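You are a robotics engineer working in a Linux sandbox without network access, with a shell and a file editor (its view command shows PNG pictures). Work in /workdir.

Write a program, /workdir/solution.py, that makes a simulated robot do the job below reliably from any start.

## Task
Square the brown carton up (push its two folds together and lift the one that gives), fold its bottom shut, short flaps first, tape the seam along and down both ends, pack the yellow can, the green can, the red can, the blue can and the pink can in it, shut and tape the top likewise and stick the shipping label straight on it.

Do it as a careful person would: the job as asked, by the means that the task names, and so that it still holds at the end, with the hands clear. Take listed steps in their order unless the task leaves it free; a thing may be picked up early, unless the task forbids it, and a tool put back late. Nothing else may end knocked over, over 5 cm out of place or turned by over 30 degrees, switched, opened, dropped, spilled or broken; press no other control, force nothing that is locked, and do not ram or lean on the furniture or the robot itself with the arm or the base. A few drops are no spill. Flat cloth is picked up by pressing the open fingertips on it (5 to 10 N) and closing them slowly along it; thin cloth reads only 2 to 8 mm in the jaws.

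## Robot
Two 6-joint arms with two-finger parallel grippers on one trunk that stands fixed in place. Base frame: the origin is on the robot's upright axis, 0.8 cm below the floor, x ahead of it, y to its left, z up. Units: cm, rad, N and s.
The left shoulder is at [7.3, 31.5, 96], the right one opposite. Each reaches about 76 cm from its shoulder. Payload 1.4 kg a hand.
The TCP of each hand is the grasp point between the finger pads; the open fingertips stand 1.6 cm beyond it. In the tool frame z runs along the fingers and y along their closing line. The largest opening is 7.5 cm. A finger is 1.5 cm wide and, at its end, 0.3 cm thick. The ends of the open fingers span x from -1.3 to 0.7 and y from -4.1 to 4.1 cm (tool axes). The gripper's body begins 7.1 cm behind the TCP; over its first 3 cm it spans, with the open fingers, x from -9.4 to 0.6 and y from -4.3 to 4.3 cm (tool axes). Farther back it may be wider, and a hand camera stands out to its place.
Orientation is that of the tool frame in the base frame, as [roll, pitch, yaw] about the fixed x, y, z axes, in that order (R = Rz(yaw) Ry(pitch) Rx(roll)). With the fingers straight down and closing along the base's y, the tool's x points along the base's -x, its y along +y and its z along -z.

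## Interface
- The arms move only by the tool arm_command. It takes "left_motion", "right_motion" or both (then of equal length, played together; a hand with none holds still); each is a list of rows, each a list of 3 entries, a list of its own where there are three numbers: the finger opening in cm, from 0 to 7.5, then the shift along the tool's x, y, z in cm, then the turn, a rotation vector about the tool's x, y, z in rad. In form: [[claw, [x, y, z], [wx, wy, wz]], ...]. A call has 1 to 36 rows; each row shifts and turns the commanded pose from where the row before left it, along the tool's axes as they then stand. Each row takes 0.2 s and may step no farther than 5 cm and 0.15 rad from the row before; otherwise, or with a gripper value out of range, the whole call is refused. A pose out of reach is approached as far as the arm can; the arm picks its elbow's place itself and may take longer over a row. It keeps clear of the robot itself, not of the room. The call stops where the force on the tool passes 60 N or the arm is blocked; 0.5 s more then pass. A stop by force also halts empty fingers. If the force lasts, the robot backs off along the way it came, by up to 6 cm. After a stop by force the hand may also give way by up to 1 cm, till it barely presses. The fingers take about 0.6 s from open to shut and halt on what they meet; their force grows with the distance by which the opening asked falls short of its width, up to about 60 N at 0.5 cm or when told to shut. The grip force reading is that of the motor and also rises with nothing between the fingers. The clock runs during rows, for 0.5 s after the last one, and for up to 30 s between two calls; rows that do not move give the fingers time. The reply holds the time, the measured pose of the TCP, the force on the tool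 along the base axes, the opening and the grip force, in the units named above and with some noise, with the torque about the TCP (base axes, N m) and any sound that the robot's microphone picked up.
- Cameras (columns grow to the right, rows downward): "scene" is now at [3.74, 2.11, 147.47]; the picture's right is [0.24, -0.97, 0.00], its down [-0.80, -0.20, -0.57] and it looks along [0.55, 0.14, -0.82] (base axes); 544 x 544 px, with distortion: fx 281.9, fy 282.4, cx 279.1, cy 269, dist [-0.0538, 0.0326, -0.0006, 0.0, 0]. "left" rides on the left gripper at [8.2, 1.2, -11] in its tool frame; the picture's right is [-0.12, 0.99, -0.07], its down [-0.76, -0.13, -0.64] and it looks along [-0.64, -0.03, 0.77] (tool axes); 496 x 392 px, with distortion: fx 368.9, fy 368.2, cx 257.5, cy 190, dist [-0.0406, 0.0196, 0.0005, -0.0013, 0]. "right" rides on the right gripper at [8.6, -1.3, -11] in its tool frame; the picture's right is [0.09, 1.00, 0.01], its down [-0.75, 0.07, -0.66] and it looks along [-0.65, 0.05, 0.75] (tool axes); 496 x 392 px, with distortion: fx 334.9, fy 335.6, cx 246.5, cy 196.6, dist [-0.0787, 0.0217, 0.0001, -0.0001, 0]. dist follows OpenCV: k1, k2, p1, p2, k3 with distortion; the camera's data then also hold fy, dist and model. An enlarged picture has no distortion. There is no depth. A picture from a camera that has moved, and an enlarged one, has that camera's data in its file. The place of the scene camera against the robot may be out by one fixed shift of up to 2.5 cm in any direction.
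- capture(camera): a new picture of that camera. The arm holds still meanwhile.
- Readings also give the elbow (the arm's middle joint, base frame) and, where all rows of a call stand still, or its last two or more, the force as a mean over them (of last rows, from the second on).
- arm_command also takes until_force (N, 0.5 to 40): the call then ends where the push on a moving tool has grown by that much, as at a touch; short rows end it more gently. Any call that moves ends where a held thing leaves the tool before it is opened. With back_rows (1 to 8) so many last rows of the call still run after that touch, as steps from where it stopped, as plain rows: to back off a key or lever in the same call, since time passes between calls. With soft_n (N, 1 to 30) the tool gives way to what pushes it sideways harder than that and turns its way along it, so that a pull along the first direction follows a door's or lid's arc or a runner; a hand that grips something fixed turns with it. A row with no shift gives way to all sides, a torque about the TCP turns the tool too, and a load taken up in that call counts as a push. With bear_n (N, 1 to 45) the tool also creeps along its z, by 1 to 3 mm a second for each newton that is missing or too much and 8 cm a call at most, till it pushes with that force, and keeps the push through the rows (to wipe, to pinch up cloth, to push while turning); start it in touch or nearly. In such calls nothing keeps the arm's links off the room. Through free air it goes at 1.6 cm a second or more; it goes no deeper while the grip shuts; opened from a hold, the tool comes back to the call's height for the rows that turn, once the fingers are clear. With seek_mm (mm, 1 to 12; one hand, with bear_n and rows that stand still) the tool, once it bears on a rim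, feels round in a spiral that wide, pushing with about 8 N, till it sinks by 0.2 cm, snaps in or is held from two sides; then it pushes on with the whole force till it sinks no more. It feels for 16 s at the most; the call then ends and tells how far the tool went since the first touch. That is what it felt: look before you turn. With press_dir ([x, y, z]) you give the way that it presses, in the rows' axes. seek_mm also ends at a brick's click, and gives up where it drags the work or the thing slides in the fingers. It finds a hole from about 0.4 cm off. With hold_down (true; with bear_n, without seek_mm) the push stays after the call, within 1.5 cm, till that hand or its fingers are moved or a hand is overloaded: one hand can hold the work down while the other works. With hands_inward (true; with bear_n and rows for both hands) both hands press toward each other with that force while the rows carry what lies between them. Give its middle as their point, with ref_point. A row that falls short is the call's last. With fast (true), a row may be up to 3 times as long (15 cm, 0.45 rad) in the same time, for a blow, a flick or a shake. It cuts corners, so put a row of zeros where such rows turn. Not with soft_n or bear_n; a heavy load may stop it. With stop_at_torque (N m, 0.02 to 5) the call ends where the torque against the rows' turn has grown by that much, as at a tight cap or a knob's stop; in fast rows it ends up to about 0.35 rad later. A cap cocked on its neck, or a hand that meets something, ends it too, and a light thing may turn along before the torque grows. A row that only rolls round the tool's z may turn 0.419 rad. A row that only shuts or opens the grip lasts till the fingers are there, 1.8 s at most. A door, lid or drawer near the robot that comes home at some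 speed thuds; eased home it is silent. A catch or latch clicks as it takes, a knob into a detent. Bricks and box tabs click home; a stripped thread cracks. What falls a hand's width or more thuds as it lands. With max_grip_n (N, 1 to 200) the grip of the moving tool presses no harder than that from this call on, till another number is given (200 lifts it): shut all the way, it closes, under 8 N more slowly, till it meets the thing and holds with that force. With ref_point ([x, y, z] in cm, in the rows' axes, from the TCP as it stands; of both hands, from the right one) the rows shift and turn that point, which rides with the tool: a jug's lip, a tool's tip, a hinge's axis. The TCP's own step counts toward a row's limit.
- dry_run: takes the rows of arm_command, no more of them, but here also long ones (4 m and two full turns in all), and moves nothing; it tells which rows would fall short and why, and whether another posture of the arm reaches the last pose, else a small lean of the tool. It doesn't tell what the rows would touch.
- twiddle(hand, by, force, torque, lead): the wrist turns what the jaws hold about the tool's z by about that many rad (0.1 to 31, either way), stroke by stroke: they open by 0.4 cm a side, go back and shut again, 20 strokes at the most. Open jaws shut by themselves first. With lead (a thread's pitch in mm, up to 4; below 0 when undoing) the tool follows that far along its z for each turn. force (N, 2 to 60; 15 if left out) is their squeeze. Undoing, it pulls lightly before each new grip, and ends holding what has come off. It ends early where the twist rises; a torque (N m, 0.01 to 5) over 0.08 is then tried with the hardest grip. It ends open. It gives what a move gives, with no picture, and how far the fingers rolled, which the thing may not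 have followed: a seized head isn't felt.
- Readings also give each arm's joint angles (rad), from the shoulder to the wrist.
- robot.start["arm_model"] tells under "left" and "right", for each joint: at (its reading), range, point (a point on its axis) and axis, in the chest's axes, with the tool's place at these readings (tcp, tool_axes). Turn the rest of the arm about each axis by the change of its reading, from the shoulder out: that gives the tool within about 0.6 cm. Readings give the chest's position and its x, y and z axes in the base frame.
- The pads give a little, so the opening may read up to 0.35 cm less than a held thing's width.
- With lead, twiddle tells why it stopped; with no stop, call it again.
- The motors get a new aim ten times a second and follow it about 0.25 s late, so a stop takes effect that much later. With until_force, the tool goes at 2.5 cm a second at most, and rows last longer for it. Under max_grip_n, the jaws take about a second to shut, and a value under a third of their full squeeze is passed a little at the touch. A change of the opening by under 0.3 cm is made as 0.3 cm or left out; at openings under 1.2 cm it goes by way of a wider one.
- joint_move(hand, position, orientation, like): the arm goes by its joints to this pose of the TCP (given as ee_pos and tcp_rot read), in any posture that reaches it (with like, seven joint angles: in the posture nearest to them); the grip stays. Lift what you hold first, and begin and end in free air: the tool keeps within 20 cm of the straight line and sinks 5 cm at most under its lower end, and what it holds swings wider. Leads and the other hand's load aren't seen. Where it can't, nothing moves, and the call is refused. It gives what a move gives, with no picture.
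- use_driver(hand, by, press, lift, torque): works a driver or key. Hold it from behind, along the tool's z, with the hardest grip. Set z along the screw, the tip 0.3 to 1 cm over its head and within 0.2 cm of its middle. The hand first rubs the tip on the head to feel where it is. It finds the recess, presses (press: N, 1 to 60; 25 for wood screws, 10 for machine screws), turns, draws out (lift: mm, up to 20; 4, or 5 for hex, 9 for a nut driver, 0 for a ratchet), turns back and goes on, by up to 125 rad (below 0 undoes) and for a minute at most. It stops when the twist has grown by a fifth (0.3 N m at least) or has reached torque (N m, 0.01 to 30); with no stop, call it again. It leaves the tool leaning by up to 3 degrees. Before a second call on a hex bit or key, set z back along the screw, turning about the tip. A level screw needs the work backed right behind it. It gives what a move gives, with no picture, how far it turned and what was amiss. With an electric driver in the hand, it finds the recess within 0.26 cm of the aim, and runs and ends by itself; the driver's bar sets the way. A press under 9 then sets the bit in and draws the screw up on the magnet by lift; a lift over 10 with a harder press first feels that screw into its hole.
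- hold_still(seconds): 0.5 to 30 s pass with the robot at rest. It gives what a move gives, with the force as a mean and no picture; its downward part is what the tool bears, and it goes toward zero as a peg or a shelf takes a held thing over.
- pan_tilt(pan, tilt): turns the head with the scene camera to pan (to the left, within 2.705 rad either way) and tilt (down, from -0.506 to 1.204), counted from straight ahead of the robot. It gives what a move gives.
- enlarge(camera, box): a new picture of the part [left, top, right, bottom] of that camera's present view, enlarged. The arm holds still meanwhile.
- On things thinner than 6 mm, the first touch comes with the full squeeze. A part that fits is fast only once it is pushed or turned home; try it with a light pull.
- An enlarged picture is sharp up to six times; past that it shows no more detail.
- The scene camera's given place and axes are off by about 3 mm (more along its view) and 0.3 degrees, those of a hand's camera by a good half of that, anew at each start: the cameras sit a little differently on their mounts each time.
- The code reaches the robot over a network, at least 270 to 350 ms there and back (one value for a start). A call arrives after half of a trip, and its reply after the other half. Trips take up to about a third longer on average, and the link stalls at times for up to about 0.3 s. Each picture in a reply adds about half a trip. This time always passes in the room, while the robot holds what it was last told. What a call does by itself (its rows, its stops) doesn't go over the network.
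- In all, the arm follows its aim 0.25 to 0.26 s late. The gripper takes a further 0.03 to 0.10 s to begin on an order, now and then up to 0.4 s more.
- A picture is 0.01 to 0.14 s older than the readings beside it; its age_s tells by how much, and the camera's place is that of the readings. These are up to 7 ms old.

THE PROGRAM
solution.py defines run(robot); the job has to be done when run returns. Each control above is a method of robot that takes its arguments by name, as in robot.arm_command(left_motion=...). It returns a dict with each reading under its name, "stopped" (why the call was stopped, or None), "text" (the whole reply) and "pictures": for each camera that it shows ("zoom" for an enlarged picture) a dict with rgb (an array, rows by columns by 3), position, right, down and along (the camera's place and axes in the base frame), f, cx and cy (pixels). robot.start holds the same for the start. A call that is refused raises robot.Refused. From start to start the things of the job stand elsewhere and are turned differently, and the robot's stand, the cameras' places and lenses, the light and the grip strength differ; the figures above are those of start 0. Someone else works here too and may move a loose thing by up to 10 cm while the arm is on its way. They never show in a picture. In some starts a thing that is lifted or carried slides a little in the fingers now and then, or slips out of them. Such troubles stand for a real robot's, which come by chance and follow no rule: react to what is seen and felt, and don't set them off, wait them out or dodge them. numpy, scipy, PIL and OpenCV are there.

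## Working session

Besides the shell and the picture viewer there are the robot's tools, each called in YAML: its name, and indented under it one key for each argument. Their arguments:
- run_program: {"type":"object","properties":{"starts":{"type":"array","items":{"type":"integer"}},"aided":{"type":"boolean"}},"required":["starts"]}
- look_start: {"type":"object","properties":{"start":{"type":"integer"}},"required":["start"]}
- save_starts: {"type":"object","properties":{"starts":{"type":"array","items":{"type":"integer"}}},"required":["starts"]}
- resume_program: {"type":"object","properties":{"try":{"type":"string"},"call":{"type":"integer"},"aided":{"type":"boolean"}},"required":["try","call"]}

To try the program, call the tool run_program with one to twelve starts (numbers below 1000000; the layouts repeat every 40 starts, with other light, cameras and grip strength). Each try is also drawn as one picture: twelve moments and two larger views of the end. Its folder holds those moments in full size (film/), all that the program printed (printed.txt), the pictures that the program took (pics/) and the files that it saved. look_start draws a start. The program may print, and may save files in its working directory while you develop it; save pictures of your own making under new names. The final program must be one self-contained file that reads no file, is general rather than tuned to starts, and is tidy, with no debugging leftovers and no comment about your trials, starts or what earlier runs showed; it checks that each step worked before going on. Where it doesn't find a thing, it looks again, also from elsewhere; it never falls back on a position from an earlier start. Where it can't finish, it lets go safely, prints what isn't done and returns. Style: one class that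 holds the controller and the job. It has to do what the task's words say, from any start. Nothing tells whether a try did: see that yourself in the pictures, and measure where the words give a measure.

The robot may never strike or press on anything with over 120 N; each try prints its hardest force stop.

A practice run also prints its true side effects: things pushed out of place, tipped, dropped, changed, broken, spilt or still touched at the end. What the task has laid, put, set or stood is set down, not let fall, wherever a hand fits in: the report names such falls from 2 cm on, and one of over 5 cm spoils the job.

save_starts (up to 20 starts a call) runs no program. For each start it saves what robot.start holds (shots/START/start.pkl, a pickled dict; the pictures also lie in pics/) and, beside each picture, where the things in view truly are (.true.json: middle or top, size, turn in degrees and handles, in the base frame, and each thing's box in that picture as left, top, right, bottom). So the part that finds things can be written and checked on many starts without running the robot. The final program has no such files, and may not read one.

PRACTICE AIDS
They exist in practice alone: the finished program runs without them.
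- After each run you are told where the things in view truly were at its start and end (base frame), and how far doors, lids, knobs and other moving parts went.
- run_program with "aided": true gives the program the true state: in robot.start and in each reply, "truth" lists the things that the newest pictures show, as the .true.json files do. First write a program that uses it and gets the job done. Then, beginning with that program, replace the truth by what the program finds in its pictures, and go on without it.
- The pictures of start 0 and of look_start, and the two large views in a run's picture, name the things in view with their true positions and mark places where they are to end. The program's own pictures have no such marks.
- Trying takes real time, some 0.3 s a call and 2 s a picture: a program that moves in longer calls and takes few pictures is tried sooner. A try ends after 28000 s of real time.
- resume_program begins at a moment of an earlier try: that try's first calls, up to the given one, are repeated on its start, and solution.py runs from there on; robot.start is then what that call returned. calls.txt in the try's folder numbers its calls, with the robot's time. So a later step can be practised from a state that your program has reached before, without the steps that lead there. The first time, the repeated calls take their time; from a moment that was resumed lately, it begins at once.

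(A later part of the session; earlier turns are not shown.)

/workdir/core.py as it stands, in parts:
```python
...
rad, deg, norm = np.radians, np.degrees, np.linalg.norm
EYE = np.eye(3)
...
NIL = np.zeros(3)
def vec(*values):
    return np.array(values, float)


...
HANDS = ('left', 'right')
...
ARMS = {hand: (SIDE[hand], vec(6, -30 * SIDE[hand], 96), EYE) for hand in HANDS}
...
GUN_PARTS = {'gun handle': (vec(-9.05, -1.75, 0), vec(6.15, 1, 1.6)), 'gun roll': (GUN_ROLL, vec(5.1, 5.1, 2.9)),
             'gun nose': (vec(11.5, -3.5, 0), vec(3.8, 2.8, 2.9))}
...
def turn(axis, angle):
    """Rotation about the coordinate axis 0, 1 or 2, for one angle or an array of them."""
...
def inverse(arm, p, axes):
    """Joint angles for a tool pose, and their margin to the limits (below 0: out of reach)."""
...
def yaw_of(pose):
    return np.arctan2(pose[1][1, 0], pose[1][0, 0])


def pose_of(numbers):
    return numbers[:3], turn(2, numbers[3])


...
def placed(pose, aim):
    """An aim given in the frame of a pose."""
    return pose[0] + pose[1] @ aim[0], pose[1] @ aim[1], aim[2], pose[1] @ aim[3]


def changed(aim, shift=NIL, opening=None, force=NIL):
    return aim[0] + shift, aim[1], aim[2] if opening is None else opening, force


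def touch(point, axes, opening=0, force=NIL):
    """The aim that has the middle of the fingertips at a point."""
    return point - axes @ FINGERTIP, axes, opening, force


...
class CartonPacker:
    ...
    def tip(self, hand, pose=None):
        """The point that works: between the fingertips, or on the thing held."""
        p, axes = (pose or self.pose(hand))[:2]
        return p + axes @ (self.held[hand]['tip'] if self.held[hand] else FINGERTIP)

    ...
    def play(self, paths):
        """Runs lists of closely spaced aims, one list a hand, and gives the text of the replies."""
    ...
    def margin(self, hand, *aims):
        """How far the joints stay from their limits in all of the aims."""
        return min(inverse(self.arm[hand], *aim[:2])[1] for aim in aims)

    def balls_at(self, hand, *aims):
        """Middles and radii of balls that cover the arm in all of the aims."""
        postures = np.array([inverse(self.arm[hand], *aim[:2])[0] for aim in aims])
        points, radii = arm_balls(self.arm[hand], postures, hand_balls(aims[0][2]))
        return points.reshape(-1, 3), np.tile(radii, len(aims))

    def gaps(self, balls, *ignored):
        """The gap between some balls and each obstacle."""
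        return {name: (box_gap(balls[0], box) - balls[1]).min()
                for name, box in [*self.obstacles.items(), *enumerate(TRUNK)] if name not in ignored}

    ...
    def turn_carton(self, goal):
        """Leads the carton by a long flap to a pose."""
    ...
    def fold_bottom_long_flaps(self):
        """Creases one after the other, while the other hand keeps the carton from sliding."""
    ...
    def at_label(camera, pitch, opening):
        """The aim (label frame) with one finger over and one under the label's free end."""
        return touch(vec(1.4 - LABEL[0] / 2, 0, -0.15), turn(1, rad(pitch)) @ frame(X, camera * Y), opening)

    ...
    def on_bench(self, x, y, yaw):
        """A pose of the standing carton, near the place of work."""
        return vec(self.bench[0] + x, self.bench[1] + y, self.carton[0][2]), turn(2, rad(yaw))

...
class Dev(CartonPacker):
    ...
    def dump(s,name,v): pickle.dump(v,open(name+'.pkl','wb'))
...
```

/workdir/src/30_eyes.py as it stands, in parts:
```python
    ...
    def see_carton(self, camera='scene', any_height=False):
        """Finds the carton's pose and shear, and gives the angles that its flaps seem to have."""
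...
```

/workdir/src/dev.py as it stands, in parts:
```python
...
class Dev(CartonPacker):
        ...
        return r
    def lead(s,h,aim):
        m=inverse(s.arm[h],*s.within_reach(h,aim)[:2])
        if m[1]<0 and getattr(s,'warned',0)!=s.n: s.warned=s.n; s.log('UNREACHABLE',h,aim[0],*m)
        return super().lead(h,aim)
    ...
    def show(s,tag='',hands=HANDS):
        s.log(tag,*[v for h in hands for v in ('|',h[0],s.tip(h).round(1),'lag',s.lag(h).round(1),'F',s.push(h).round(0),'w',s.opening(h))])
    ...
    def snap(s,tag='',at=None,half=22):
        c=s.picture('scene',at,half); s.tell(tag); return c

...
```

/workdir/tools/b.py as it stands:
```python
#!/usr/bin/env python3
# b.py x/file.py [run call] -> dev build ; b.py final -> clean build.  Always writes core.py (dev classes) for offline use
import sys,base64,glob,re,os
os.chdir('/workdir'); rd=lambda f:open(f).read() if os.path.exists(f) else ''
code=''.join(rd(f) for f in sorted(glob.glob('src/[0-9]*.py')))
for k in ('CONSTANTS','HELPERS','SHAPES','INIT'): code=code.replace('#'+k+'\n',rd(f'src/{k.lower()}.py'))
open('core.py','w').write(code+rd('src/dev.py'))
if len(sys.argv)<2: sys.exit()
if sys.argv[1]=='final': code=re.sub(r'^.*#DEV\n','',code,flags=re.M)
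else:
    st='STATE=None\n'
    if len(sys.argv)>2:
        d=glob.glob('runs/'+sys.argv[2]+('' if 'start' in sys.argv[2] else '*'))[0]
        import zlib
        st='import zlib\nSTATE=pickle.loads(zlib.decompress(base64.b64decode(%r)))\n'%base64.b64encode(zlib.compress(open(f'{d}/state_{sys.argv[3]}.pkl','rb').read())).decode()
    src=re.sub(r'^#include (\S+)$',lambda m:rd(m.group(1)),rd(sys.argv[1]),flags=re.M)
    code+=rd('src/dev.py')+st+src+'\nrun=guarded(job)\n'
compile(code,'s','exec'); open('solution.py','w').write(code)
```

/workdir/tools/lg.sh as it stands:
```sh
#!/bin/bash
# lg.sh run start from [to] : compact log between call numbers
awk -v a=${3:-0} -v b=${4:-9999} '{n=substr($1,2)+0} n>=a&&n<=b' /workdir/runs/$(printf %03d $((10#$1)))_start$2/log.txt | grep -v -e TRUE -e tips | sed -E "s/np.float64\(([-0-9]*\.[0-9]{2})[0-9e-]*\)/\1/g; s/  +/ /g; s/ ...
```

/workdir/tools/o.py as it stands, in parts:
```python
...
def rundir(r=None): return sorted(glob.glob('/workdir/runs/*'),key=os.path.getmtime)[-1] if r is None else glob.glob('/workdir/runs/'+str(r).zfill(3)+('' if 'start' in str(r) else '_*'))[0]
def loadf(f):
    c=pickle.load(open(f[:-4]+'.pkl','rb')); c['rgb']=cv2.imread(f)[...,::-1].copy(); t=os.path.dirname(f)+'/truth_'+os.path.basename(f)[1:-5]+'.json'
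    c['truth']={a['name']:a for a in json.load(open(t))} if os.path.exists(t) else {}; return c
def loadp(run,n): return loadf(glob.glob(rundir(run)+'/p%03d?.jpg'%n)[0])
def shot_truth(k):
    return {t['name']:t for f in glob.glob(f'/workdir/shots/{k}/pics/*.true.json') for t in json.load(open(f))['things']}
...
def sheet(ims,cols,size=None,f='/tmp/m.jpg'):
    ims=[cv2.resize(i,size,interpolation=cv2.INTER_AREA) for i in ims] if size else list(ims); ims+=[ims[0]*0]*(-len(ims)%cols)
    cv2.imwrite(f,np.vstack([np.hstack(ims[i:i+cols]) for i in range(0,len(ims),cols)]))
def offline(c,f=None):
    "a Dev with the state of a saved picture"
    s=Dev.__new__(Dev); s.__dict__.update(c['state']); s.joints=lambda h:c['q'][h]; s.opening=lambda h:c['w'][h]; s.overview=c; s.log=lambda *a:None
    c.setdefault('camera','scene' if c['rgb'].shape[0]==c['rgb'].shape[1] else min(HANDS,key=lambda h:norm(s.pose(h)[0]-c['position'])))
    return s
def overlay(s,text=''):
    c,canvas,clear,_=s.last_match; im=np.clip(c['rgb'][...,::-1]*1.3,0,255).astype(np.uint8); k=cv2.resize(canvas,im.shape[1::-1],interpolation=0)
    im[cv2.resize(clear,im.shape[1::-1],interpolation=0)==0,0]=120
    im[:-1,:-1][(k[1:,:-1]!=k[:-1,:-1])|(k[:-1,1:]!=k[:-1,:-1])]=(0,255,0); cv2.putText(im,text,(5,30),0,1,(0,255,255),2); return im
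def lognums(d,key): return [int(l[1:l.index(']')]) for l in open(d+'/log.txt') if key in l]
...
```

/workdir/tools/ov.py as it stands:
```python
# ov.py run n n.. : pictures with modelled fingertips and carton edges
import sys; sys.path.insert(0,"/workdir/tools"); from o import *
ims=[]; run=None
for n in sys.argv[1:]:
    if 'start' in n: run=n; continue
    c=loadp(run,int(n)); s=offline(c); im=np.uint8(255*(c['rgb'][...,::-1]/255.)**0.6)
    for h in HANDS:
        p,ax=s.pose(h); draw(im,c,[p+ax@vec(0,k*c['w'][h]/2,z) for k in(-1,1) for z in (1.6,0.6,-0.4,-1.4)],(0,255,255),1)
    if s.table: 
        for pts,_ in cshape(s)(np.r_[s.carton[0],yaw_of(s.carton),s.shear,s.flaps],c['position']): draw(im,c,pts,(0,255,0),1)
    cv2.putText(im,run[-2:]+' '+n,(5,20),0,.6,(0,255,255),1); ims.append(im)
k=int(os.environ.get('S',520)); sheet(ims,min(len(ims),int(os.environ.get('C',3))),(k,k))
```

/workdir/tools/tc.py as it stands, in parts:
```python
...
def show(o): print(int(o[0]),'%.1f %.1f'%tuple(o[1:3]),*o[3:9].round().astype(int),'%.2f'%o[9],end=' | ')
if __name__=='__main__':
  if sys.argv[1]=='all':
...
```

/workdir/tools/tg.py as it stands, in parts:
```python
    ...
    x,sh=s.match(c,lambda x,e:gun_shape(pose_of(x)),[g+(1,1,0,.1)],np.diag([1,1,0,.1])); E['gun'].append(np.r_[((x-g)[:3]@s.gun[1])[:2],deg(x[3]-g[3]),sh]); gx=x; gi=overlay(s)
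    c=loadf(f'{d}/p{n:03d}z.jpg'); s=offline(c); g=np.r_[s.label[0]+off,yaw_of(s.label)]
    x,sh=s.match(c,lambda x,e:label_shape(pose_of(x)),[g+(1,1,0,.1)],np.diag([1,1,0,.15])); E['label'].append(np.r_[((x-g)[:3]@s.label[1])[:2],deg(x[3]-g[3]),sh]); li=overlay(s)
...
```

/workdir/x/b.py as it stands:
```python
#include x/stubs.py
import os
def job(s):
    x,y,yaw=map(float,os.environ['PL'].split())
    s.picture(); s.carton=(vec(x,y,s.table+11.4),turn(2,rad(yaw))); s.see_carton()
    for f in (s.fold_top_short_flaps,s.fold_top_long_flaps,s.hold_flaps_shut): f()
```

```bash
cd /workdir && cat > tools/tr.py <<'E'
# replay see_carton on logged pictures (standing carton) against truth:  tr.py 086 087 | tr.py 087_start86:453,457
import sys; sys.path.insert(0,"/workdir/tools"); from o import *
cv2.setNumThreads(1)
def truth_pose(c,s):
    end='top' if s.stance=='upright' else 'bottom'; T=c['truth']
    F={k:T.get(f'brown carton {k} {end} flap') for k in ('left','right','front','back')}
    for a,b,o in (('left','right',0),('front','back',1)):
        if F[a] and F[b]:
            A,B=vec(*F[a]['pivot']),vec(*F[b]['pivot']); p=(A+B)/2
            d=A-B if not o else vec(*F[a]['axis']); yaw=np.arctan2(d[1],d[0]); y0=yaw_of(s.carton); yaw=y0+(yaw-y0+np.pi/2)%np.pi-np.pi/2
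            fl=np.full(4,np.nan)
            for f in F.values():
                if f: l=(vec(*f['pivot'])-p)@turn(2,yaw); fl[(l[0]>0) if abs(l[0])>abs(l[1]) else 2+(l[1]>0)] if 0 else None; fl[int(l[0]>0) if abs(l[0])>abs(l[1]) else 2+int(l[1]>0)]=f['now']
            return p,yaw,fl
def replay(f):
    c=loadf(f); s=offline(c); s.seen=lambda n,x,sh:setattr(s,'sh',sh); s.picture=lambda *a,**k:c; s.views=lambda:[]
    t=s.stance!='lying' and truth_pose(c,s)
    if not t: return
    exp=s.flaps.copy()
    try: fl=s.see_carton()
    except RuntimeError: return
    return s,np.r_[s.carton[0][:2]-t[0][:2],deg(yaw_of(s.carton)-t[1]),fl,t[2],exp,s.sh,s.stance=='upright']
def one(d):
    out=[]
    for n in lognums(d,'see carton'):
        f=f'{d}/p{n:03d}z.jpg'; r=os.path.exists(f) and replay(f)
        if r: out.append(np.r_[n,r[1]])
    out=np.array(out).reshape(-1,18)
    if len(out): out[:,1:4]-=np.median(out[:,1:4],0)
    return out
def line(o): return '%d xy %.1f %.1f yaw %.0f seen %s true %s exp %s %.2f'%(*o[:4],*[' '.join('%.0f'%v for v in o[k:k+4]) for k in (4,8,12)],o[16])
if __name__=='__main__':
  if ':' in sys.argv[1]:
    ims=[]
    for a in sys.argv[1:]:
        r,ns=a.split(':')
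        for n in map(int,ns.split(',')): s,o=replay(rundir(r)+f'/p{n:03d}z.jpg'); print(line(np.r_[n,o])); ims.append(overlay(s,str(n)))
    sheet(ims,min(len(ims),3),(500,500))
  else:
    from multiprocessing import Pool
    ds=sorted(d for a in sys.argv[1:] for d in glob.glob(f'runs/{a}*')); R=Pool(2).map(one,ds,1); pickle.dump((ds,R),open('/tmp/tr.pkl','wb')); k=0
    for d,out in zip(ds,R):
        for o in out:
            if (abs(o[1:4])>(.8,.8,4)).any() or (abs(o[4:8]-o[8:12])>float(os.environ.get('F',20))).any():
                k+=1
                if k<=int(os.environ.get('N',25)): print(d[5:],line(o))
    A=np.vstack(R); print(len(A),'outliers',k)
    for u in (0,1):
        B=A[A[:,17]==u]; E=np.c_[B[:,1:4],B[:,4:8]-B[:,8:12]]; print(len(B),'sd',np.nanstd(E,0),'95',np.nanpercentile(abs(E),95,axis=0))
E
python3 tools/b.py; time python3 tools/tr.py 086 087
```

```text
086_start85 408 xy -0.3 0.1 yaw -1 seen 94 37 -1 2 true 96 12 -1 0 exp 96 55 -3 -3 0.55
086_start85 411 xy -0.3 0.3 yaw -0 seen 95 96 -3 4 true 96 12 -1 0 exp 96 96 -3 -3 0.60
086_start85 425 xy 0.1 -0.4 yaw -1 seen 84 72 -3 0 true 57 12 1 0 exp 96 96 -3 -3 0.85
086_start85 435 xy 3.2 0.7 yaw -0 seen 135 79 -2 2 true 57 12 -1 -1 exp 96 96 -3 -3 0.76
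086_start85 438 xy 3.3 0.9 yaw -0 seen 96 78 -4 3 true 57 12 -1 -1 exp 96 96 -3 -3 0.59
086_start85 450 xy 0.5 -0.1 yaw -0 seen 95 53 0 -1 true 57 14 -1 -1 exp 96 96 -3 -3 0.96
086_start85 456 xy 0.6 0.1 yaw 0 seen 94 97 -2 4 true 57 14 -1 1 exp 96 96 -3 -3 0.94
086_start85 459 xy 0.0 -0.7 yaw -1 seen 96 96 5 -3 true 57 14 -1 1 exp 96 96 -3 -3 0.75
086_start85 469 xy 2.8 -0.2 yaw -1 seen 141 74 -0 -1 true 57 14 -1 -1 exp 96 96 -3 -3 0.78
086_start85 472 xy 2.8 0.2 yaw -1 seen 109 96 -3 3 true 57 14 -1 -1 exp 96 96 -3 -3 0.65
087_start80 248 xy 0.1 -0.0 yaw 0 seen 65 65 -9 1 true 91 94 -6 -2 exp 65 65 -3 -3 0.93
087_start80 482 xy -0.9 0.0 yaw -1 seen 97 0 -0 -0 true 103 2 -2 -1 exp 102 0 -3 -3 0.71
087_start80 493 xy 0.1 0.3 yaw -0 seen 102 29 -3 2 true 61 25 -2 -1 exp 102 0 -3 -3 0.97
087_start80 499 xy -0.2 -0.2 yaw -1 seen 102 26 0 0 true 61 25 -2 0 exp 102 0 -3 -3 0.96
087_start80 502 xy -0.2 -0.2 yaw -1 seen 102 25 1 -0 true 61 25 -2 0 exp 102 0 -3 -3 0.77
087_start80 512 xy -4.1 -0.2 yaw -0 seen 102 0 3 -3 true 61 25 -2 -1 exp 102 0 -3 -3 0.62
087_start80 515 xy -4.1 0.2 yaw -1 seen 108 0 -1 0 true 61 25 -2 -1 exp 102 0 -3 -3 0.81
087_start80 527 xy 0.1 0.1 yaw -2 seen 102 29 -1 2 true 61 25 -2 -1 exp 102 0 -3 -3 0.94
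087_start80 533 xy -0.0 0.1 yaw -0 seen 102 28 -1 2 true 61 25 -2 -0 exp 102 0 -3 -3 0.95
087_start80 536 xy -0.2 -0.4 yaw -1 seen 102 24 2 -2 true 61 25 -2 -0 exp 102 0 -3 -3 0.77
087_start80 546 xy -4.0 0.4 yaw -0 seen 102 1 -3 2 true 61 25 -2 -1 exp 102 0 -3 -3 0.61
087_start80 549 xy -3.9 0.4 yaw -1 seen 106 2 -2 2 true 61 25 -2 -1 exp 102 0 -3 -3 0.81
087_start83 202 xy -0.2 0.0 yaw 1 seen 92 88 -3 3 true 88 89 28 2 exp 95 95 -3 -3 0.81
087_start83 208 xy 0.2 -0.5 yaw -62 seen 95 99 7 32 true 88 89 28 2 exp 95 95 -3 -3 0.70
087_start83 211 xy 1.3 -0.1 yaw -62 seen 95 95 12 1 true 88 89 28 2 exp 95 95 -3 -3 0.82
222 outliers 58
134 sd [ 0.45  0.5  25.36  7.61  8.08  9.92 13.95] 95 [ 1.16  1.   74.64 19.2  22.4  28.64 44.93]
88 sd [ 1.15  0.28  0.76 20.65 24.5   2.97  2.39] 95 [ 3.25  0.58  1.98 46.13 73.56  5.44  4.13]
real	0m36.665s
user	1m2.771s
sys	0m0.180s
```

```bash
cd /workdir && for d in runs/086_* runs/087_*; do echo "$d $(grep '\] room' $d/log.txt | sed -E 's/\[[0-9]+\] room //' | tr '\n' ';')"; done | cut -c1-200; W=190 tools/lg.sh 86 88 60 125 | grep -v "can \[" | head -24
```

```text
runs/086_start80 
runs/086_start81 -0.38 2.81;1.1 0.5;0.96 1.77;0.99 1.56;0.98 1.5;1.04 1.41;
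runs/086_start83 
runs/086_start84 
runs/086_start85 0.84 1.37;
runs/086_start86 
runs/086_start88 -0.23 2.61;-0.14 2.62;-0.09 2.56;0.02 2.5;0.03 2.5;0.09 2.44;0.1 2.47;0.18 2.36;0.24 2.18;2.41 1.49;
runs/086_start89 
runs/086_start90 1.06 0.88;1.08 0.75;0.89 0.8;0.83 0.86;0.98 0.74;
runs/086_start95 
runs/087_start80 1.08 0.72;1.52 0.62;
runs/087_start81 2.51 1.21;1.15 1.15;1.47 0.81;1.49 0.76;1.65 0.62;
runs/087_start83 1.08 1.53;
runs/087_start84 1.52 0.56;1.26 0.86;1.25 0.88;1.33 0.78;1.19 0.88;
runs/087_start85 1.44 0.68;
runs/087_start86 0.78 2.37;1.87 1.0;2.34 1.81;
runs/087_start88 -0.3 3.84;0.01 3.17;0.52 2.53;1.47 1.26;
runs/087_start89 2.16 0.7;
runs/087_start90 
runs/087_start95 1.18 1.37;
[78] SEARCH carton
[82] see carton [39.8 9.2 73.5 -89 2 0 0 0 0] 0.96 T 
[83] see carton [39.7 9.2 73.9 -89 2 0 0 0 0] 0.96 T 
[83] SEARCH tape gun
[87] see tape gun [35.8 -36.1 73.9 -88] 0.93 off [1.3 -2.3 -3.8 0.3]
[87] SEARCH label on its feeder
[91] see label on its feeder [57 -40.4 73.9 1] 0.82 off [4.7 -4.1 -8.4 -0.4]
[91] SEARCH yellow can
[95] SEARCH green can
[99] SEARCH red can
[103] SEARCH blue can
[107] SEARCH pink can
[116] CP lay_carton_open t 177.1
[116] place [42 8 73.9] -90.0 {'green': 2.0, 'red': -0.8, 'blue': -2.5}
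[120] gripped | l [56.1 23.2 79.6] lag [-0.2 -0.1 -0.4] F [-0 0 1] w 5.43
```

```bash
cd /workdir && W=170 tools/lg.sh 87 89 455 520 | tail -14; W=170 tools/lg.sh 87 90 100 150 | tail -16; cat tools/ed.py; cat tools/fakeall.sh; cat x/fakestubs.py
```

```text
[478] see label on its feeder [53.1 -33.2 80.8 -2] 0.79 off [-1.2 0.2 0 0.5]
[483] see label [53.1 -35.2 80.8 -2] 0.0 off [1.1 -1.8 -10.7 -0.5]
[485] see carton [39.5 2.9 84.8 -14 95 90 90 90 90] 0.39 T bt89 ft90 lt90 lw87 rt90
[485] SEARCH carton
[487] see carton [39.2 3.1 84.8 -15 95 90 90 90 90] 0.4 T bt89 ft90 lt90 lw87 rt90
[487] spill 0.01
[488] see carton [83.2 8.5 84.8 -71 92 171 26 132 54] 0.55 T bt89 ft90 lt90 lw87 rt90
[488] spill 0.07
[489] see carton [87 20 84.8 19 95 129 61 193 180] 0.63 T bt89 ft90 lt90 lw87 rt90
[489] spill 0.07
[489] TROUBLE the right arm does not reach
[489] FAILED | the right arm does not reach
[490] LEANT 22.92
[493] CP end t 1052.4
[125] see green can [40.8 15.4 82.8 0 2.79] 0.6 off [0.4 0.7 0.8 -0]
[125] CP lay_carton_open t 191.8
[125] place [42 8 74.4] -75.0 {'gun handle': 1.8, 'green': -3.3}
[127] see green can [40.1 10.3 82.8 0 2.79] 0.48 off [-0.3 -4.4 0.8 -0]
[129] see green can [40.8 10.7 82.8 0 2.79] 0.56 off [0.4 -4 0.8 -0]
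[131] gripped | l [40.5 10.7 79.5] lag [-0.3 0.1 -0.4] F [-0 0 2] w 0.0
[135] see green can [41 13.7 82.8 0 2.79] 0.53 off [0.3 -3.2 0.6 -0]
[137] see green can [39.5 13.7 82.8 0 2.79] 0.62 off [-1.2 -3.2 0.6 -0]
[137] TROUBLE the green can could not be gripped
[142] see carton [34.7 6.3 74.4 -105 2 0 0 0 0] 0.97 T 
[142] CP lay_carton_open t 219.8
[142] place [42 8 74.4] -75.0 {'gun handle': 1.9, 'green': -4.7}
[144] see green can [39.9 14.2 82.8 0 2.79] 0.64 off [-0.8 -2.7 0.6 -0]
[146] gripped | l [39.7 14 79.7] lag [-0.2 0 -0.1] F [0 -0 0] w 0.0
[150] see green can [39.7 21.7 82.8 0 2.79] 0.0 off [6.4 -8.2 1.7 -0]
[150] SEARCH green can
def sub(f,*pairs):
    f='/workdir/'+(f if '/' in f else 'src/'+f); t=open(f).read()
    for a,b in zip(pairs[::2],pairs[1::2]):
        assert a in t,(f,a); t=t.replace(a,b)
    open(f,'w').write(t)
def method(f,name,new):
    import re
    f='/workdir/src/'+f; t=open(f).read(); m=re.search(r'(    @staticmethod\n)?    def '+name+r'\(.*?(?=\n    (def |@|# ---)|\Z)',t,re.S)
    open(f,'w').write(t[:m.start()]+new.strip('\n')+('\n' if new else '')+t[m.end()+(not new):])
#!/bin/bash
cd /workdir; echo "$@" | tr ' ' '\n' | xargs -P2 -I{} python3 tools/fake.py 078 {} | grep -v "^The carton" | tr -d "'" | sed 's/stick_label//; s/RuntimeError://; s/FAILED//'

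def _locate(s,name,look,shape,guess,steps,camera,turns=0):
    x=guess.copy(); s.picture()
    if camera is None:
        T=s.truth()
        if name=='carton':
            t=T['brown carton inside']; A=turn(2,rad(t['yaw'])); x[:4]=*(vec(*t['top'])+A@vec(0,4.93,-8.3)),rad(t['yaw'])
        elif name.endswith('can'): t=T[name]; x[:]=*t['centre'][:2],t['foot_top_z'][1]-.1,0,t['size'][0]/2-.1
        else: t=T['red tape gun' if 'gun' in name else 'shipping label']; x[:4]=*t['centre'],rad(t['yaw']+90*('label' in name))
    return x
Dev.locate=_locate
Dev.inside_table=lambda s,p:min(p[0]-26-(6.5 if __import__('os').environ.get('BX') else 0),62-p[1])
Dev.find_table_outline=lambda s:None
Dev.label_at=lambda s,p:None if s.held['right'] else p
Dev.expect=lambda *a,**k:None
```

```bash
cd /workdir && W=170 tools/lg.sh 87 89 460 478; W=170 tools/lg.sh 87 90 108 125; rm -f /tmp/m.jpg; S=500 C=3 python3 tools/ov.py 087_start89 485 482 087_start90 125
```

```text
[466] see tape gun [38 -36.2 76.2 -70] 0.98 off [-0.7 0 0 0.8]
[466] CP put_gun_back t 993.9
[466] CP stick_label t 993.9
[469] see carton [39.7 2.8 84.8 -14 95 96 90 98 90] 0.96 T bt89 ft90 lt90 lw87 rt90
[476] see carton [39.5 2.9 84.8 -14 95 97 90 92 91] 0.97 T bt89 ft90 lt90 lw87 rt90
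[478] see label on its feeder [53.1 -33.2 80.8 -2] 0.79 off [-1.2 0.2 0 0.5]
[109] gripped | l [48.2 29.5 79.6] lag [-0.3 0 -0.3] F [-0 0 2] w 5.48
[115] see green can [35.3 21.9 82.8 0 2.79] 0.71 off [-0.5 -0.9 0 -0]
[117] gripped | l [35.3 21.8 79.7] lag [-0 0.1 -0.1] F [-0 -0 0] w 5.46
[118] STOP stopped in row 6 (left hand): the held thing left the tool; the commanded pose is now the measured one
[118] TROUBLE the green can slipped out of the hand
[124] see carton [34.7 6.2 74.4 -106 2 0 0 0 0] 0.96 T 
[125] see green can [40.8 15.4 82.8 0 2.79] 0.6 off [0.4 0.7 0.8 -0]
[125] CP lay_carton_open t 191.8
[125] place [42 8 74.4] -75.0 {'gun handle': 1.8, 'green': -3.3}
```

View /tmp/m.jpg

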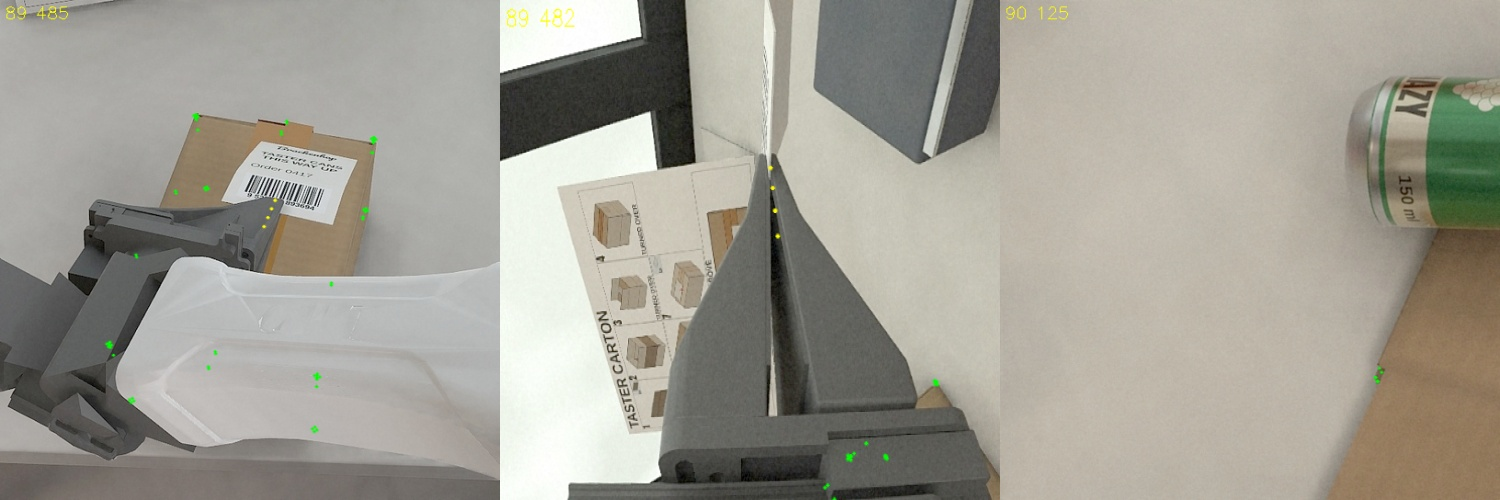

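```bash
cd /workdir && for d in runs/08[4-7]_*; do echo "$d grips $(grep -c '\] gripped' $d/log.txt) $(grep -h 'slipped out' $d/log.txt | head -2| sed -E 's/FAILED.*Error//' | tr '\n' ';') last $(grep CHECKPOINT $d/log.txt | tail -2 | head -1 | cut -d' ' -f3)"; done | cut -c1-150; ls runs/087_start90 | grep -v -e '^p[0-9]' -e truth -e state; cat runs/087_start90/printed.txt | tail; grep -c . runs/087_start90/calls.txt; sed -n 116,120p runs/087_start90/calls.txt | cut -c1-200
```

```text
runs/084_start41 grips 4  last squaring
runs/084_start43 grips 1  last squaring
runs/084_start44 grips 2  last finding
runs/084_start45 grips 3  last finding
runs/084_start46 grips 10  last turned
runs/084_start48 grips 3  last squaring
runs/084_start49 grips 4  last finding
runs/084_start50 grips 2  last finding
runs/084_start53 grips 0  last finding
runs/084_start60 grips 3  last squaring
runs/085_start41 grips 3  last opened
runs/085_start43 grips 9  last folding
runs/085_start44 grips 1  last opened
runs/085_start46 grips 2  last shorts
runs/085_start49 grips 3  last squaring
runs/085_start51 grips 9  last shorts
runs/085_start52 grips 2  last finding
runs/085_start53 grips 0  last stood
runs/085_start54 grips 3  last shorts
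runs/085_start55 grips 9  last sticking
runs/086_start80 grips 2  last lay_carton_open
runs/086_start81 grips 1  last room
runs/086_start83 grips 13  last lay_carton_open
runs/086_start84 grips 1  last lay_carton_open
runs/086_start85 grips 8  last splayed
runs/086_start86 grips 2  last lay_carton_open
runs/086_start88 grips 5  last room
runs/086_start89 grips 0  last lay_carton_open
runs/086_start90 grips 2  last room
runs/086_start95 grips 4  last lay_carton_open
runs/087_start80 grips 10  last splayed
runs/087_start81 grips 4  last room
runs/087_start83 grips 1  last shut_bottom
runs/087_start84 grips 1  last room
runs/087_start85 grips 3  last shut_bottom
runs/087_start86 grips 11  last splayed
runs/087_start88 grips 4  last shut_bottom
runs/087_start89 grips 10  last stick_label
runs/087_start90 grips 13 [118] TROUBLE the green can slipped out of the hand; last lay_carton_open
runs/087_start95 grips 2  last room
calls.txt
film
film.png
log.txt
pics
printed.txt
sights.pkl
solution.py
Trying again: the green can slipped out of the hand.
Trying again: the green can could not be gripped.
Trying again: the green can could not be gripped.
Trying again: the green can could not be gripped.
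Stopped: the green can could not be gripped. Not done: squaring the carton up, folding its bottom shut, taping the bottom, turning the carton over, packing the cans, folding the top shut, taping the top, putting the tape gun back, sticking the label on.
224
116 177.7 s arm_command
117 179.2 s arm_command
118 181.6 s arm_command
119 182.6 s arm_command
120 184.4 s arm_command
```

```bash
cd /workdir && cat > /tmp/a.py <<'E'
import sys; sys.path.insert(0,"/workdir/tools"); from o import *
c=loadp('087_start89',485); s=offline(c); s.arm=dict(ARMS)
for camera in (-1,1):
  for x,y,yaw in ((41,0,-16),(39.5,3,-14),(39,5,0),(43.5,0,-18),(42,4,20)):
    out=[]
    for tz in (73,75):
        pose=(vec(x,y,tz+11.3),turn(2,rad(yaw)))
        lay=lambda d,o=0: touch(5 * X - turn(1, rad(d)) @ X * 9.5-3*Y, s.at_label(camera, 22, 0)[1], o)
        A=[placed(pose,a) for a in (changed(lay(36),5*Z),lay(36),lay(8),changed(lay(8,1.5),vec(-5,0,1.5)))]
        g=s.gaps(s.balls_at('right',*A),'carton'); k=min(g,key=g.get)
        out+=[round(s.margin('right',*A),2),k,round(g[k],1)]
    print(camera,x,y,yaw,*out,deg(inverse(s.arm['right'],*A[-1][:2])[0]).round())
E
python3 /tmp/a.py
```

```text
-1 41 0 -16 0.35 0 4.2 0.35 0 5.6 [ 75.  39.  96.  48. 158.   4.]
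-1 39.5 3 -14 0.35 0 3.0 0.35 0 4.7 [ 78.  43.  89.  54. 158.   7.]
-1 39 5 0 0.39 0 2.6 0.39 0 4.4 [ 80.  29. 115.  12. 156. -26.]
-1 43.5 0 -18 0.35 0 5.4 0.35 0 7.3 [ 72.  42.  92.  47. 158.  -0.]
-1 42 4 20 0.47 0 4.5 0.49 0 5.9 [ 68.  16. 147. -42. 133. -68.]
1 41 0 -16 -1.0 0 2.6 -1.0 0 4.4 [  76.   24.  121.   39.  158. -175.]
1 39.5 3 -14 -0.94 0 2.1 -0.94 0 4.0 [  79.   28.  116.   44.  158. -172.]
1 39 5 0 -0.51 0 2.6 -0.51 0 4.4 [ 76.  14. 140.  -4. 154. 147.]
1 43.5 0 -18 -1.08 0 4.1 -1.08 0 5.6 [ 72.  26. 118.  35. 158. 180.]
1 42 4 20 0.22 2 5.1 0.24 2 5.2 [ 53.   8. 161. -54. 120. 103.]
```

```bash
cd /workdir && cat > /tmp/a.py <<'E'
import sys; sys.path.insert(0,"/workdir/tools"); from o import *
c=loadp('087_start89',485); s=offline(c); s.arm=dict(ARMS); s.held['right']=None
for k in range(40):
    T=shot_truth(k); t=T['shipping label']; s.label=pose_of(np.r_[t['centre'],rad(t['yaw']+90)])
    t=T['red tape gun']; p,axes=pose_of(np.r_[t['centre'],rad(t['yaw'])]); tz=p[2]-2.9
    s.obstacles={'table':(vec(60,0,tz-5),EYE,vec(45,90,5)),'carton':(vec(41,0,tz+5.7),turn(2,rad(-16)),vec(10.8,7.8,5.8))}|{part: (p + axes @ middle, axes, half) for part, (middle, half) in GUN_PARTS.items()}
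    out=[]
    for cam,pitch,sw in ((-1,30,0),(-1,38,0),(-1,45,0),(-1,30,-25),(-1,38,-25),(1,30,0)):
        a=s.at_label(cam,pitch,2.5); a=touch(s.tip('right',a),turn(2,rad(sw))@a[1],2.5)
        aims=[placed(s.label,changed(a,way)) for way in (NIL,-4*X,10*Z)]
        out.append((s.margin('right',*aims),min(s.gaps(s.balls_at('right',*aims)).values())))
    if out[0][0]<0.1 or out[0][1]<0.3: print(k,s.label[0][:2].round(),round(deg(yaw_of(s.label))),' | '.join('%.2f %.1f'%o for o in out))
E
python3 /tmp/a.py
```

```text
Traceback (most recent call last):
  File "/tmp/a.py", line 4, in <module>
    T=shot_truth(k); t=T['shipping label']; s.label=pose_of(np.r_[t['centre'],rad(t['yaw']+90)])
                       ~^^^^^^^^^^^^^^^^^^
KeyError: 'shipping label'
```

```bash
cd /workdir && sed -i "s/    T=shot_truth(k); t=T\['shipping label'\];/    T=shot_truth(k)\n    if 'shipping label' not in T or 'red tape gun' not in T: print(k,'unseen'); continue\n    t=T['shipping label'];/" /tmp/a.py && python3 /tmp/a.py
```

```text
0 unseen
1 unseen
2 unseen
3 [ 64. -17.] -1 0.73 -2.8 | 0.77 -2.1 | 0.80 -1.0 | 0.71 -3.3 | 0.72 -2.1 | 0.35 -0.0
4 unseen
6 unseen
7 unseen
8 unseen
9 unseen
10 unseen
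11 unseen
12 unseen
15 unseen
17 [ 66. -20.] -35 0.48 -1.3 | 0.28 -0.6 | 0.11 0.5 | -0.66 -1.4 | -0.69 -0.8 | -0.29 -2.3
21 unseen
22 unseen
23 unseen
24 unseen
25 unseen
26 unseen
27 unseen
28 [ 56. -54.] -6 0.25 0.3 | 0.21 0.4 | 0.18 0.5 | 0.58 0.3 | 0.61 0.6 | 0.82 0.3
29 unseen
31 unseen
32 [ 56. -42.] 28 -0.33 4.1 | -0.38 5.5 | -0.41 6.1 | 0.22 4.6 | 0.18 5.9 | 0.58 5.7
33 unseen
34 [ 58. -45.] 14 0.03 2.2 | -0.03 3.2 | -0.07 4.0 | 0.43 2.3 | 0.42 3.7 | 0.76 3.3
35 unseen
38 unseen
39 unseen
```

```bash
cd /workdir && for d in runs/086_start85 runs/087_start8[035689]; do echo "$d: $(awk '/CHECKPOINT shut_bottom/{f++} f==1' $d/log.txt | awk '/CHECKPOINT tape/{exit} 1' | grep -e 'see carton' -e expect | sed -E 's/.*(lb[0-9]+).*(rb[0-9]+).*/\1\/\2/; s/.*go down/D/; s/.*does not fold/F/; s/  +/ /g; s/\[ /[/g' | grep -v see | tr '\n' ' ' | sed 's/[lr]b//g')"; done | cut -c1-420
```

```text
runs/086_start85: F [-0.2 -0.1 -0.4] [0.1 0. -0.3] 52/52 D [-0.2 0.1 0. ] [0.1 0.1 0.1] 80/80 D [-0. -0.1 0.2] [-0.2 0.1 0.3] 100/100 100/100 94/95 94/95 F [-0.1 -0. 0.3] 90/90 F [-0. 0.5 0.3] 90/90 
runs/087_start80: F [0.1 -0.3 -0. ] [-0.1 0.5 0. ] 49/49 D [0.1 -0.2 -0. ] [-0.1 0.1 -0.3] 76/81 D [-0.1 -0.1 -0. ] [-0.2 0.2 -0. ] 86/92 86/92 86/92 86/92 F [-1. -1.9 1.2] 
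runs/087_start83: F [-0.1 -0.4 -0.1] [0.3 0.5 -0. ] 49/50 D [0.1 -0.1 -0.3] [0.1 -0.1 -0.3] 80/81 D [-0.1 -0.1 0. ] [-0.1 0.1 0.2] 99/100 99/100 94/95 94/95 F [0.3 0.4 3.5] 
runs/087_start85: F [0. -0.1 -0.3] [0.1 0.6 -0.5] 52/52 D [0.2 -0. -0.1] [-0.1 -0.1 0.1] 79/92 D [0. 0. 0.2] [-0.2 0.1 0.2] 100/100 100/100 96/97 96/97 F [-0.1 0.2 3.5] 
runs/087_start86: F [0.2 -0.8 0.1] [-0. 0.8 0.1] 49/50 D [0.2 -0.2 -0.1] [-0. 0.2 0.1] 78/79 D [0. 0. 0.] [-0.2 0.2 0.4] 96/97 96/97 93/93 93/93 F [-0. 0.1 0.3] 90/90 F [-0.1 -0.6 0.2] 89/89 
runs/087_start88: F [1.9 -1.1 3.2] [2.2 -0. 4. ] 
runs/087_start89: F [-0.1 -0.3 -0.4] [0.1 0.5 -0.2] 52/52 D [-0.2 0.3 -0.2] [0.1 -0.2 -0.2] 81/92 D [-0.2 0.2 -0.1] [-0.1 0.3 -0.1] 101/102 101/102 96/97 96/97 F [0.3 0.4 0.3] 93/94 F [-0.2 0.2 0.2] 93/94 
```

```bash
cd /workdir && grep -B12 -A3 -m1 "TROUBLE the right long" runs/087_start80/log.txt | cut -c1-170; n=$(grep -m1 "TROUBLE the right long" runs/087_start80/log.txt | sed -E 's/\[([0-9]+)\].*/\1/'); rm -f /tmp/m.jpg; S=500 C=2 python3 tools/ov.py 087_start80 $((n-3)) $n
```

```text
[193] expect a short flap does not fold [ 0.1 -0.3 -0. ] [-0.1  0.5  0. ]
[196] see carton [ 39.1   0.2  93.6 -89.   86.   65.   65.   -5.    1. ] 0.92 T bb-2 fb-2 lb49 lw87 rb49 rt1
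[197] expect a short flap does not go down [ 0.1 -0.2 -0. ] [-0.1  0.1 -0.3]
[199] see carton [ 38.9   0.1  93.6 -89.   86.   95.   95.   -4.    0. ] 0.96 T bb-2 fb-2 lb76 lw87 rb81 rt1
[200] expect a short flap does not go down [-0.1 -0.1 -0. ] [-0.2  0.2 -0. ]
[202] see carton [ 38.9   0.   93.6 -90.   87.   95.   95.   -4.   -0. ] 0.96 T bb-2 fb-2 lb86 lw87 rb92 rt1
[202] CHECKPOINT shorts t 378.0
[205] see carton [ 38.9   0.1  93.6 -90.   88.   95.  102.   -4.    0. ] 0.86 T bb-2 fb-2 lb86 lw87 rb92
[211] see carton [ 40.9  -1.   93.6 -16.   87.   89.   92.   -2.    2. ] 0.82 T bb-2 lb86 lw87 rb92
[214] see carton [ 40.8  -1.   93.6 -15.   86.   88.   91.   -1.   -2. ] 0.93 T bb-2 lb86 lw87 rb92
[216] expect the right long flap does not fold [-1.  -1.9  1.2]
[217] trouble TRUE babo=14 frbo=-23 frto=-7 lebo=86 lewa=87 ribo=89 ([40.2, -4.6, 87.9], -18.0, 90) [42.6, 2.7, 92.9]
[217] TROUBLE the right long flap does not fold
[223] see carton [ 41.6   0.8  93.6 -16.   88.   86.   87.   -4.    1. ] 0.93 T 
[223] CHECKPOINT shut_bottom  t 425.3
[225] see carton [ 41.7   0.8  93.6 -16.   86.   87.   88.   -3.    0. ] 0.84 T bb2 fb-8 lb86 lw87 rb89
```

View /tmp/m.jpg

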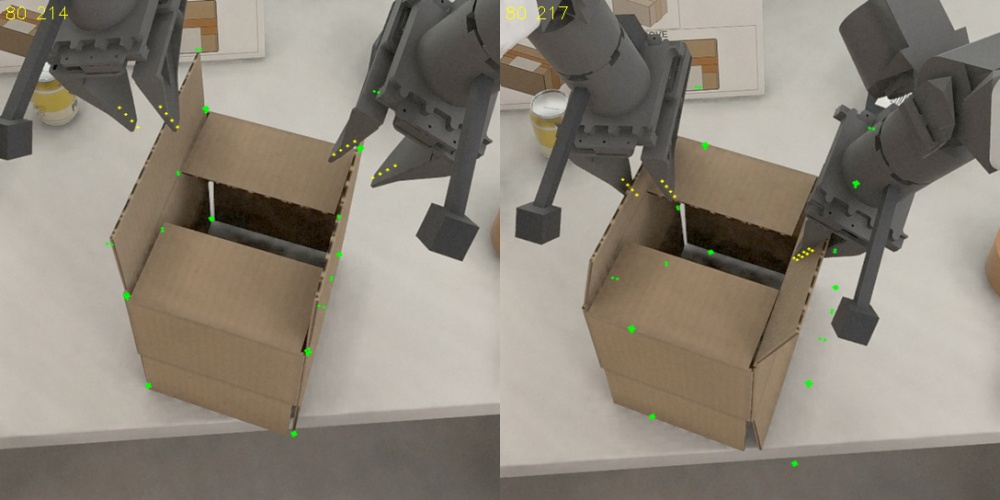

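```bash
cd /workdir && python3 - <<'E'
import sys; sys.path.insert(0,'tools'); from ed import *
sub('dev.py',"    def lead(s,h,aim):","""    def play(s,paths):
        n=getattr(s,'trace',0); L=len(next(iter(paths.values())))
        if not n or not any(a[3].any() for p in paths.values() for a in p): return super().play(paths)
        text=''
        for i in range(0,L,n):
            text+=super().play({h:p[i:i+n] for h,p in paths.items()}); s.show('tr',list(paths)); s.snap('tr',s.carton[0],20)
        return text
    def lead(s,h,aim):""")
E
cat > x/t1.py <<'E'
def job(s):
    s.turn_carton(s.on_bench(-0.5, -1, -16)); s.trace=4
    s.fold_bottom_long_flaps()
E
python3 tools/b.py x/t1.py 087_start80 202
```

```text
(no output)
```

resume_program:
  try: "087_start80"
  call: 202
  aided: true

```text
start 80: the program ran to its end; ended at 419 s after 24 calls; force stops 0; side effects: order box back bottom is still touched; order box front bottom is still touched; picture: runs/088_start80/film.png
truly, at the start (base frame, cm): yellow can middle [70.8, 23.1, 78.9], turned -8.0 degrees; brown carton inside top [47.7, 11.4, 82.6], turned -113.0 degrees; green can middle [45.0, 26.4, 78.9], turned 112.0 degrees; red can middle [62.0, 33.3, 78.9], turned -85.0 degrees; blue can middle [42.2, 44.9, 78.9], turned -5.0 degrees; pink can middle [60.8, 46.1, 78.9], turned 63.0 degrees; shipping label middle [74.8, -23.0, 82.3], turned -119.0 degrees; brown carton back bottom flap middle [37.8, -0.7, 75.9], turned to 0.0 degrees (shut 90.0, open 0.0); brown carton back wall middle [46.5, -4.4, 75.9], turned to 178.0 degrees (shut 90.0, open 0.0); brown carton front bottom flap middle [43.7, 13.1, 74.9], turned to 0.0 degrees (shut 90.0, open 0.0); brown carton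 left bottom flap middle [45.2, 15.7, 75.6], turned to 0.0 degrees (shut 90.0, open 0.0); brown carton back top flap middle [55.1, -8.0, 75.9], turned to 0.0 degrees (shut 90.0, open 0.0); brown carton left wall middle [53.5, 12.2, 75.6], turned to 2.0 degrees (shut 90.0, open 0.0); brown carton front top flap middle [60.9, 5.8, 74.9], turned to 0.0 degrees (shut 90.0, open 0.0); brown carton left top flap middle [61.8, 8.7, 75.6], turned to 0.0 degrees (shut 90.0, open 0.0)
truly, at the end (base frame, cm): brown carton middle [40.4, -5.0, 87.9], turned -18.0 degrees; yellow can middle [70.8, 23.1, 78.9], turned -8.0 degrees; brown carton inside top [42.8, 2.3, 93.0], turned -18.0 degrees; green can middle [34.3, 38.2, 78.9], turned 82.0 degrees; red can middle [62.0, 33.3, 78.9], turned -85.0 degrees; blue can middle [42.2, 44.9, 78.9], turned -5.0 degrees; pink can middle [60.8, 46.1, 78.9], turned 63.0 degrees; shipping label middle [74.8, -23.0, 82.3], turned -119.0 degrees; brown carton front bottom flap middle [39.9, -6.4, 97.0], turned to -21.5 degrees (shut 90.0, open 0.0); brown carton back bottom flap middle [45.5, 8.6, 97.4], turned to 11.1 degrees (shut 90.0, open 0.0); brown carton left bottom flap middle [36.5, 4.2, 93.4], turned to 86.2 degrees (shut 90.0, open 0.0); brown carton right bottom flap middle [49.7, 0.2, 93.2], turned to 89.4 degrees (shut 90.0, open 0.0); brown carton back wall middle [45.8, 9.4, 88.1], turned to 92.6 degrees (shut 90.0, open 0.0); brown carton left wall middle [32.9, 5.6, 88.0], turned to 87.4 degrees (shut 90.0, open 0.0); brown carton right wall middle [53.3, -1.1, 88.0], turned to 87.4 degrees (shut 90.0, open 0.0); brown carton front top flap middle [40.3, -5.2, 78.5], turned to -5.8 degrees (shut 90.0, open 0.0)
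truly, parts that move: brown carton back bottom flap turns from 90 (shut) to 0 (open) degrees: 0 at the start, -12.3 to 18.8 on the way, 11.1 at the end; brown carton back wall turns from 90 (shut) to 0 (open) degrees: 178 at the start, 45 to 178 on the way, 92.6 at the end; brown carton front bottom flap turns from 90 (shut) to 0 (open) degrees: 0 at the start, -21.5 to 17.5 on the way, -21.5 at the end; brown carton left bottom flap turns from 90 (shut) to 0 (open) degrees: 0 at the start, 0 to 157.7 on the way, 86.2 at the end; brown carton back top flap turns from 90 (shut) to 0 (open) degrees: 0 at the start, -0.3 to 0.6 on the way, 0.6 at the end; brown carton left wall turns from 90 (shut) to 0 (open) degrees: 2 at the start, 2 to 135 on the way, 87.4 at the end; brown carton front top flap turns from 90 (shut) to 0 (open) degrees: 0 at the start, -5.8 to 3.3 on the way, -5.8 at the end; brown carton left top flap turns from 90 (shut) to 0 (open) degrees: 0 at the start, -1.3 to 0 on the way, -1.2 at the end
```

```bash
cd /workdir && grep -e '\] tr' runs/088_start80/log.txt | sed -E 's/  +/ /g; s/\[ /[/g; s/\.([] ])/\1/g' | cut -c1-170; rm -f /tmp/m.jpg; S=400 C=4 python3 tools/ov.py 088_start80 $(grep 'tr TRUE' runs/088_start80/log.txt | head -4 | sed -E 's/\[([0-9]+)\].*/\1/')
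```

```text
[216] tr | r [39.9 -4.7 99.6] lag [-0 -0.4 -0.1] F [1 5 -2] w 3.58 | l [42.3 4.7 97.9] lag [-0.1 -0.2 0.2] F [-1 -4 -0] w 3.58
[217] tr TRUE babo=9 frbo=15 lebo=86 lewa=88 ribo=89 ([39.4, -7.8, 87.9], -18.0, 90) [41.7, -0.5, 92.9]
[218] tr | r [39.7 -4.2 96.7] lag [-0.8 -2 -1.3] F [1 6 -2] w 3.58 | l [42.8 5.5 97.8] lag [0.4 0.6 0.1] F [-1 -4 0] w 3.58
[219] tr TRUE babo=10 frbo=17 lebo=86 lewa=88 ribo=89 ([39.8, -6.9, 87.9], -18.0, 90) [42.2, 0.4, 92.9]
[220] tr | r [39.2 -5.2 94.6] lag [-1.2 -2.6 -0.9] F [2 7 -6] w 0.34 | l [43.4 6.7 97.8] lag [1.1 1.8 0.2] F [-2 -5 -1] w 3.57
[221] tr TRUE babo=11 frbo=-18 frto=-3 lebo=86 lewa=87 ribo=89 ([40.3, -5.4, 87.9], -18.0, 89) [42.6, 1.8, 93.0]
[222] tr | r [39.2 -4.9 94.2] lag [-1.1 -2 1 ] F [3 7 -16] w 0.34 | l [43.6 7.2 97.7] lag [1.3 2.3 0.1] F [-1 -5 -1] w 3.58
[223] tr TRUE babo=11 frbo=-21 frto=-6 lebo=86 lewa=87 ribo=89 ([40.4, -5.0, 87.9], -18.0, 89) [42.8, 2.3, 93.0]
[224] tr | r [39.2 -4.9 94.2] lag [-1.1 -2 1 ] F [4 7 -16] w 0.34 | l [43.6 7.2 97.7] lag [1.3 2.2 0.1] F [-2 -5 -1] w 3.58
[225] tr TRUE babo=11 frbo=-21 frto=-6 lebo=86 lewa=87 ribo=89 ([40.4, -5.0, 87.9], -18.0, 89) [42.8, 2.3, 93.0]
[226] trouble TRUE babo=11 frbo=-22 frto=-6 lebo=86 lewa=87 ribo=89 ([40.4, -5.0, 87.9], -18.0, 89) [42.8, 2.3, 93.0]
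```

View /tmp/m.jpg

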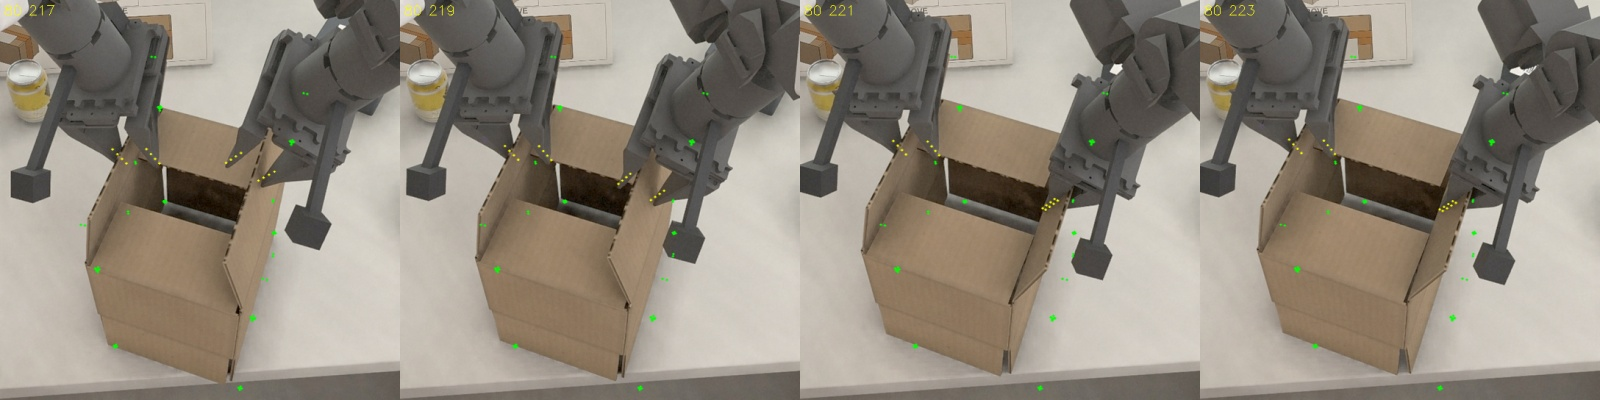

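```bash
cd /workdir && cat > /tmp/a.py <<'E'
import sys; sys.path.insert(0,"/workdir/tools"); from o import *
for r,n in (('087_start80',493),('086_start85',425),('087_start83',200)):
    c=loadp(r,n); s=offline(c); print([s.tip(h) for h in HANDS],s.carton[0])
E
python3 /tmp/a.py
```

```text
[array([40.57, 12.11, 95.66]), array([ 31.35, -53.03, 102.19])] [35.    4.74 86.46]
[array([40.47, 13.79, 93.6 ]), array([35.01, -2.17, 93.97])] [38.92  5.9  84.75]
[array([ 30.41,  52.42, 102.3 ]), array([ 30.04, -52.62, 103.02])] [41.   -1.   93.03]
```

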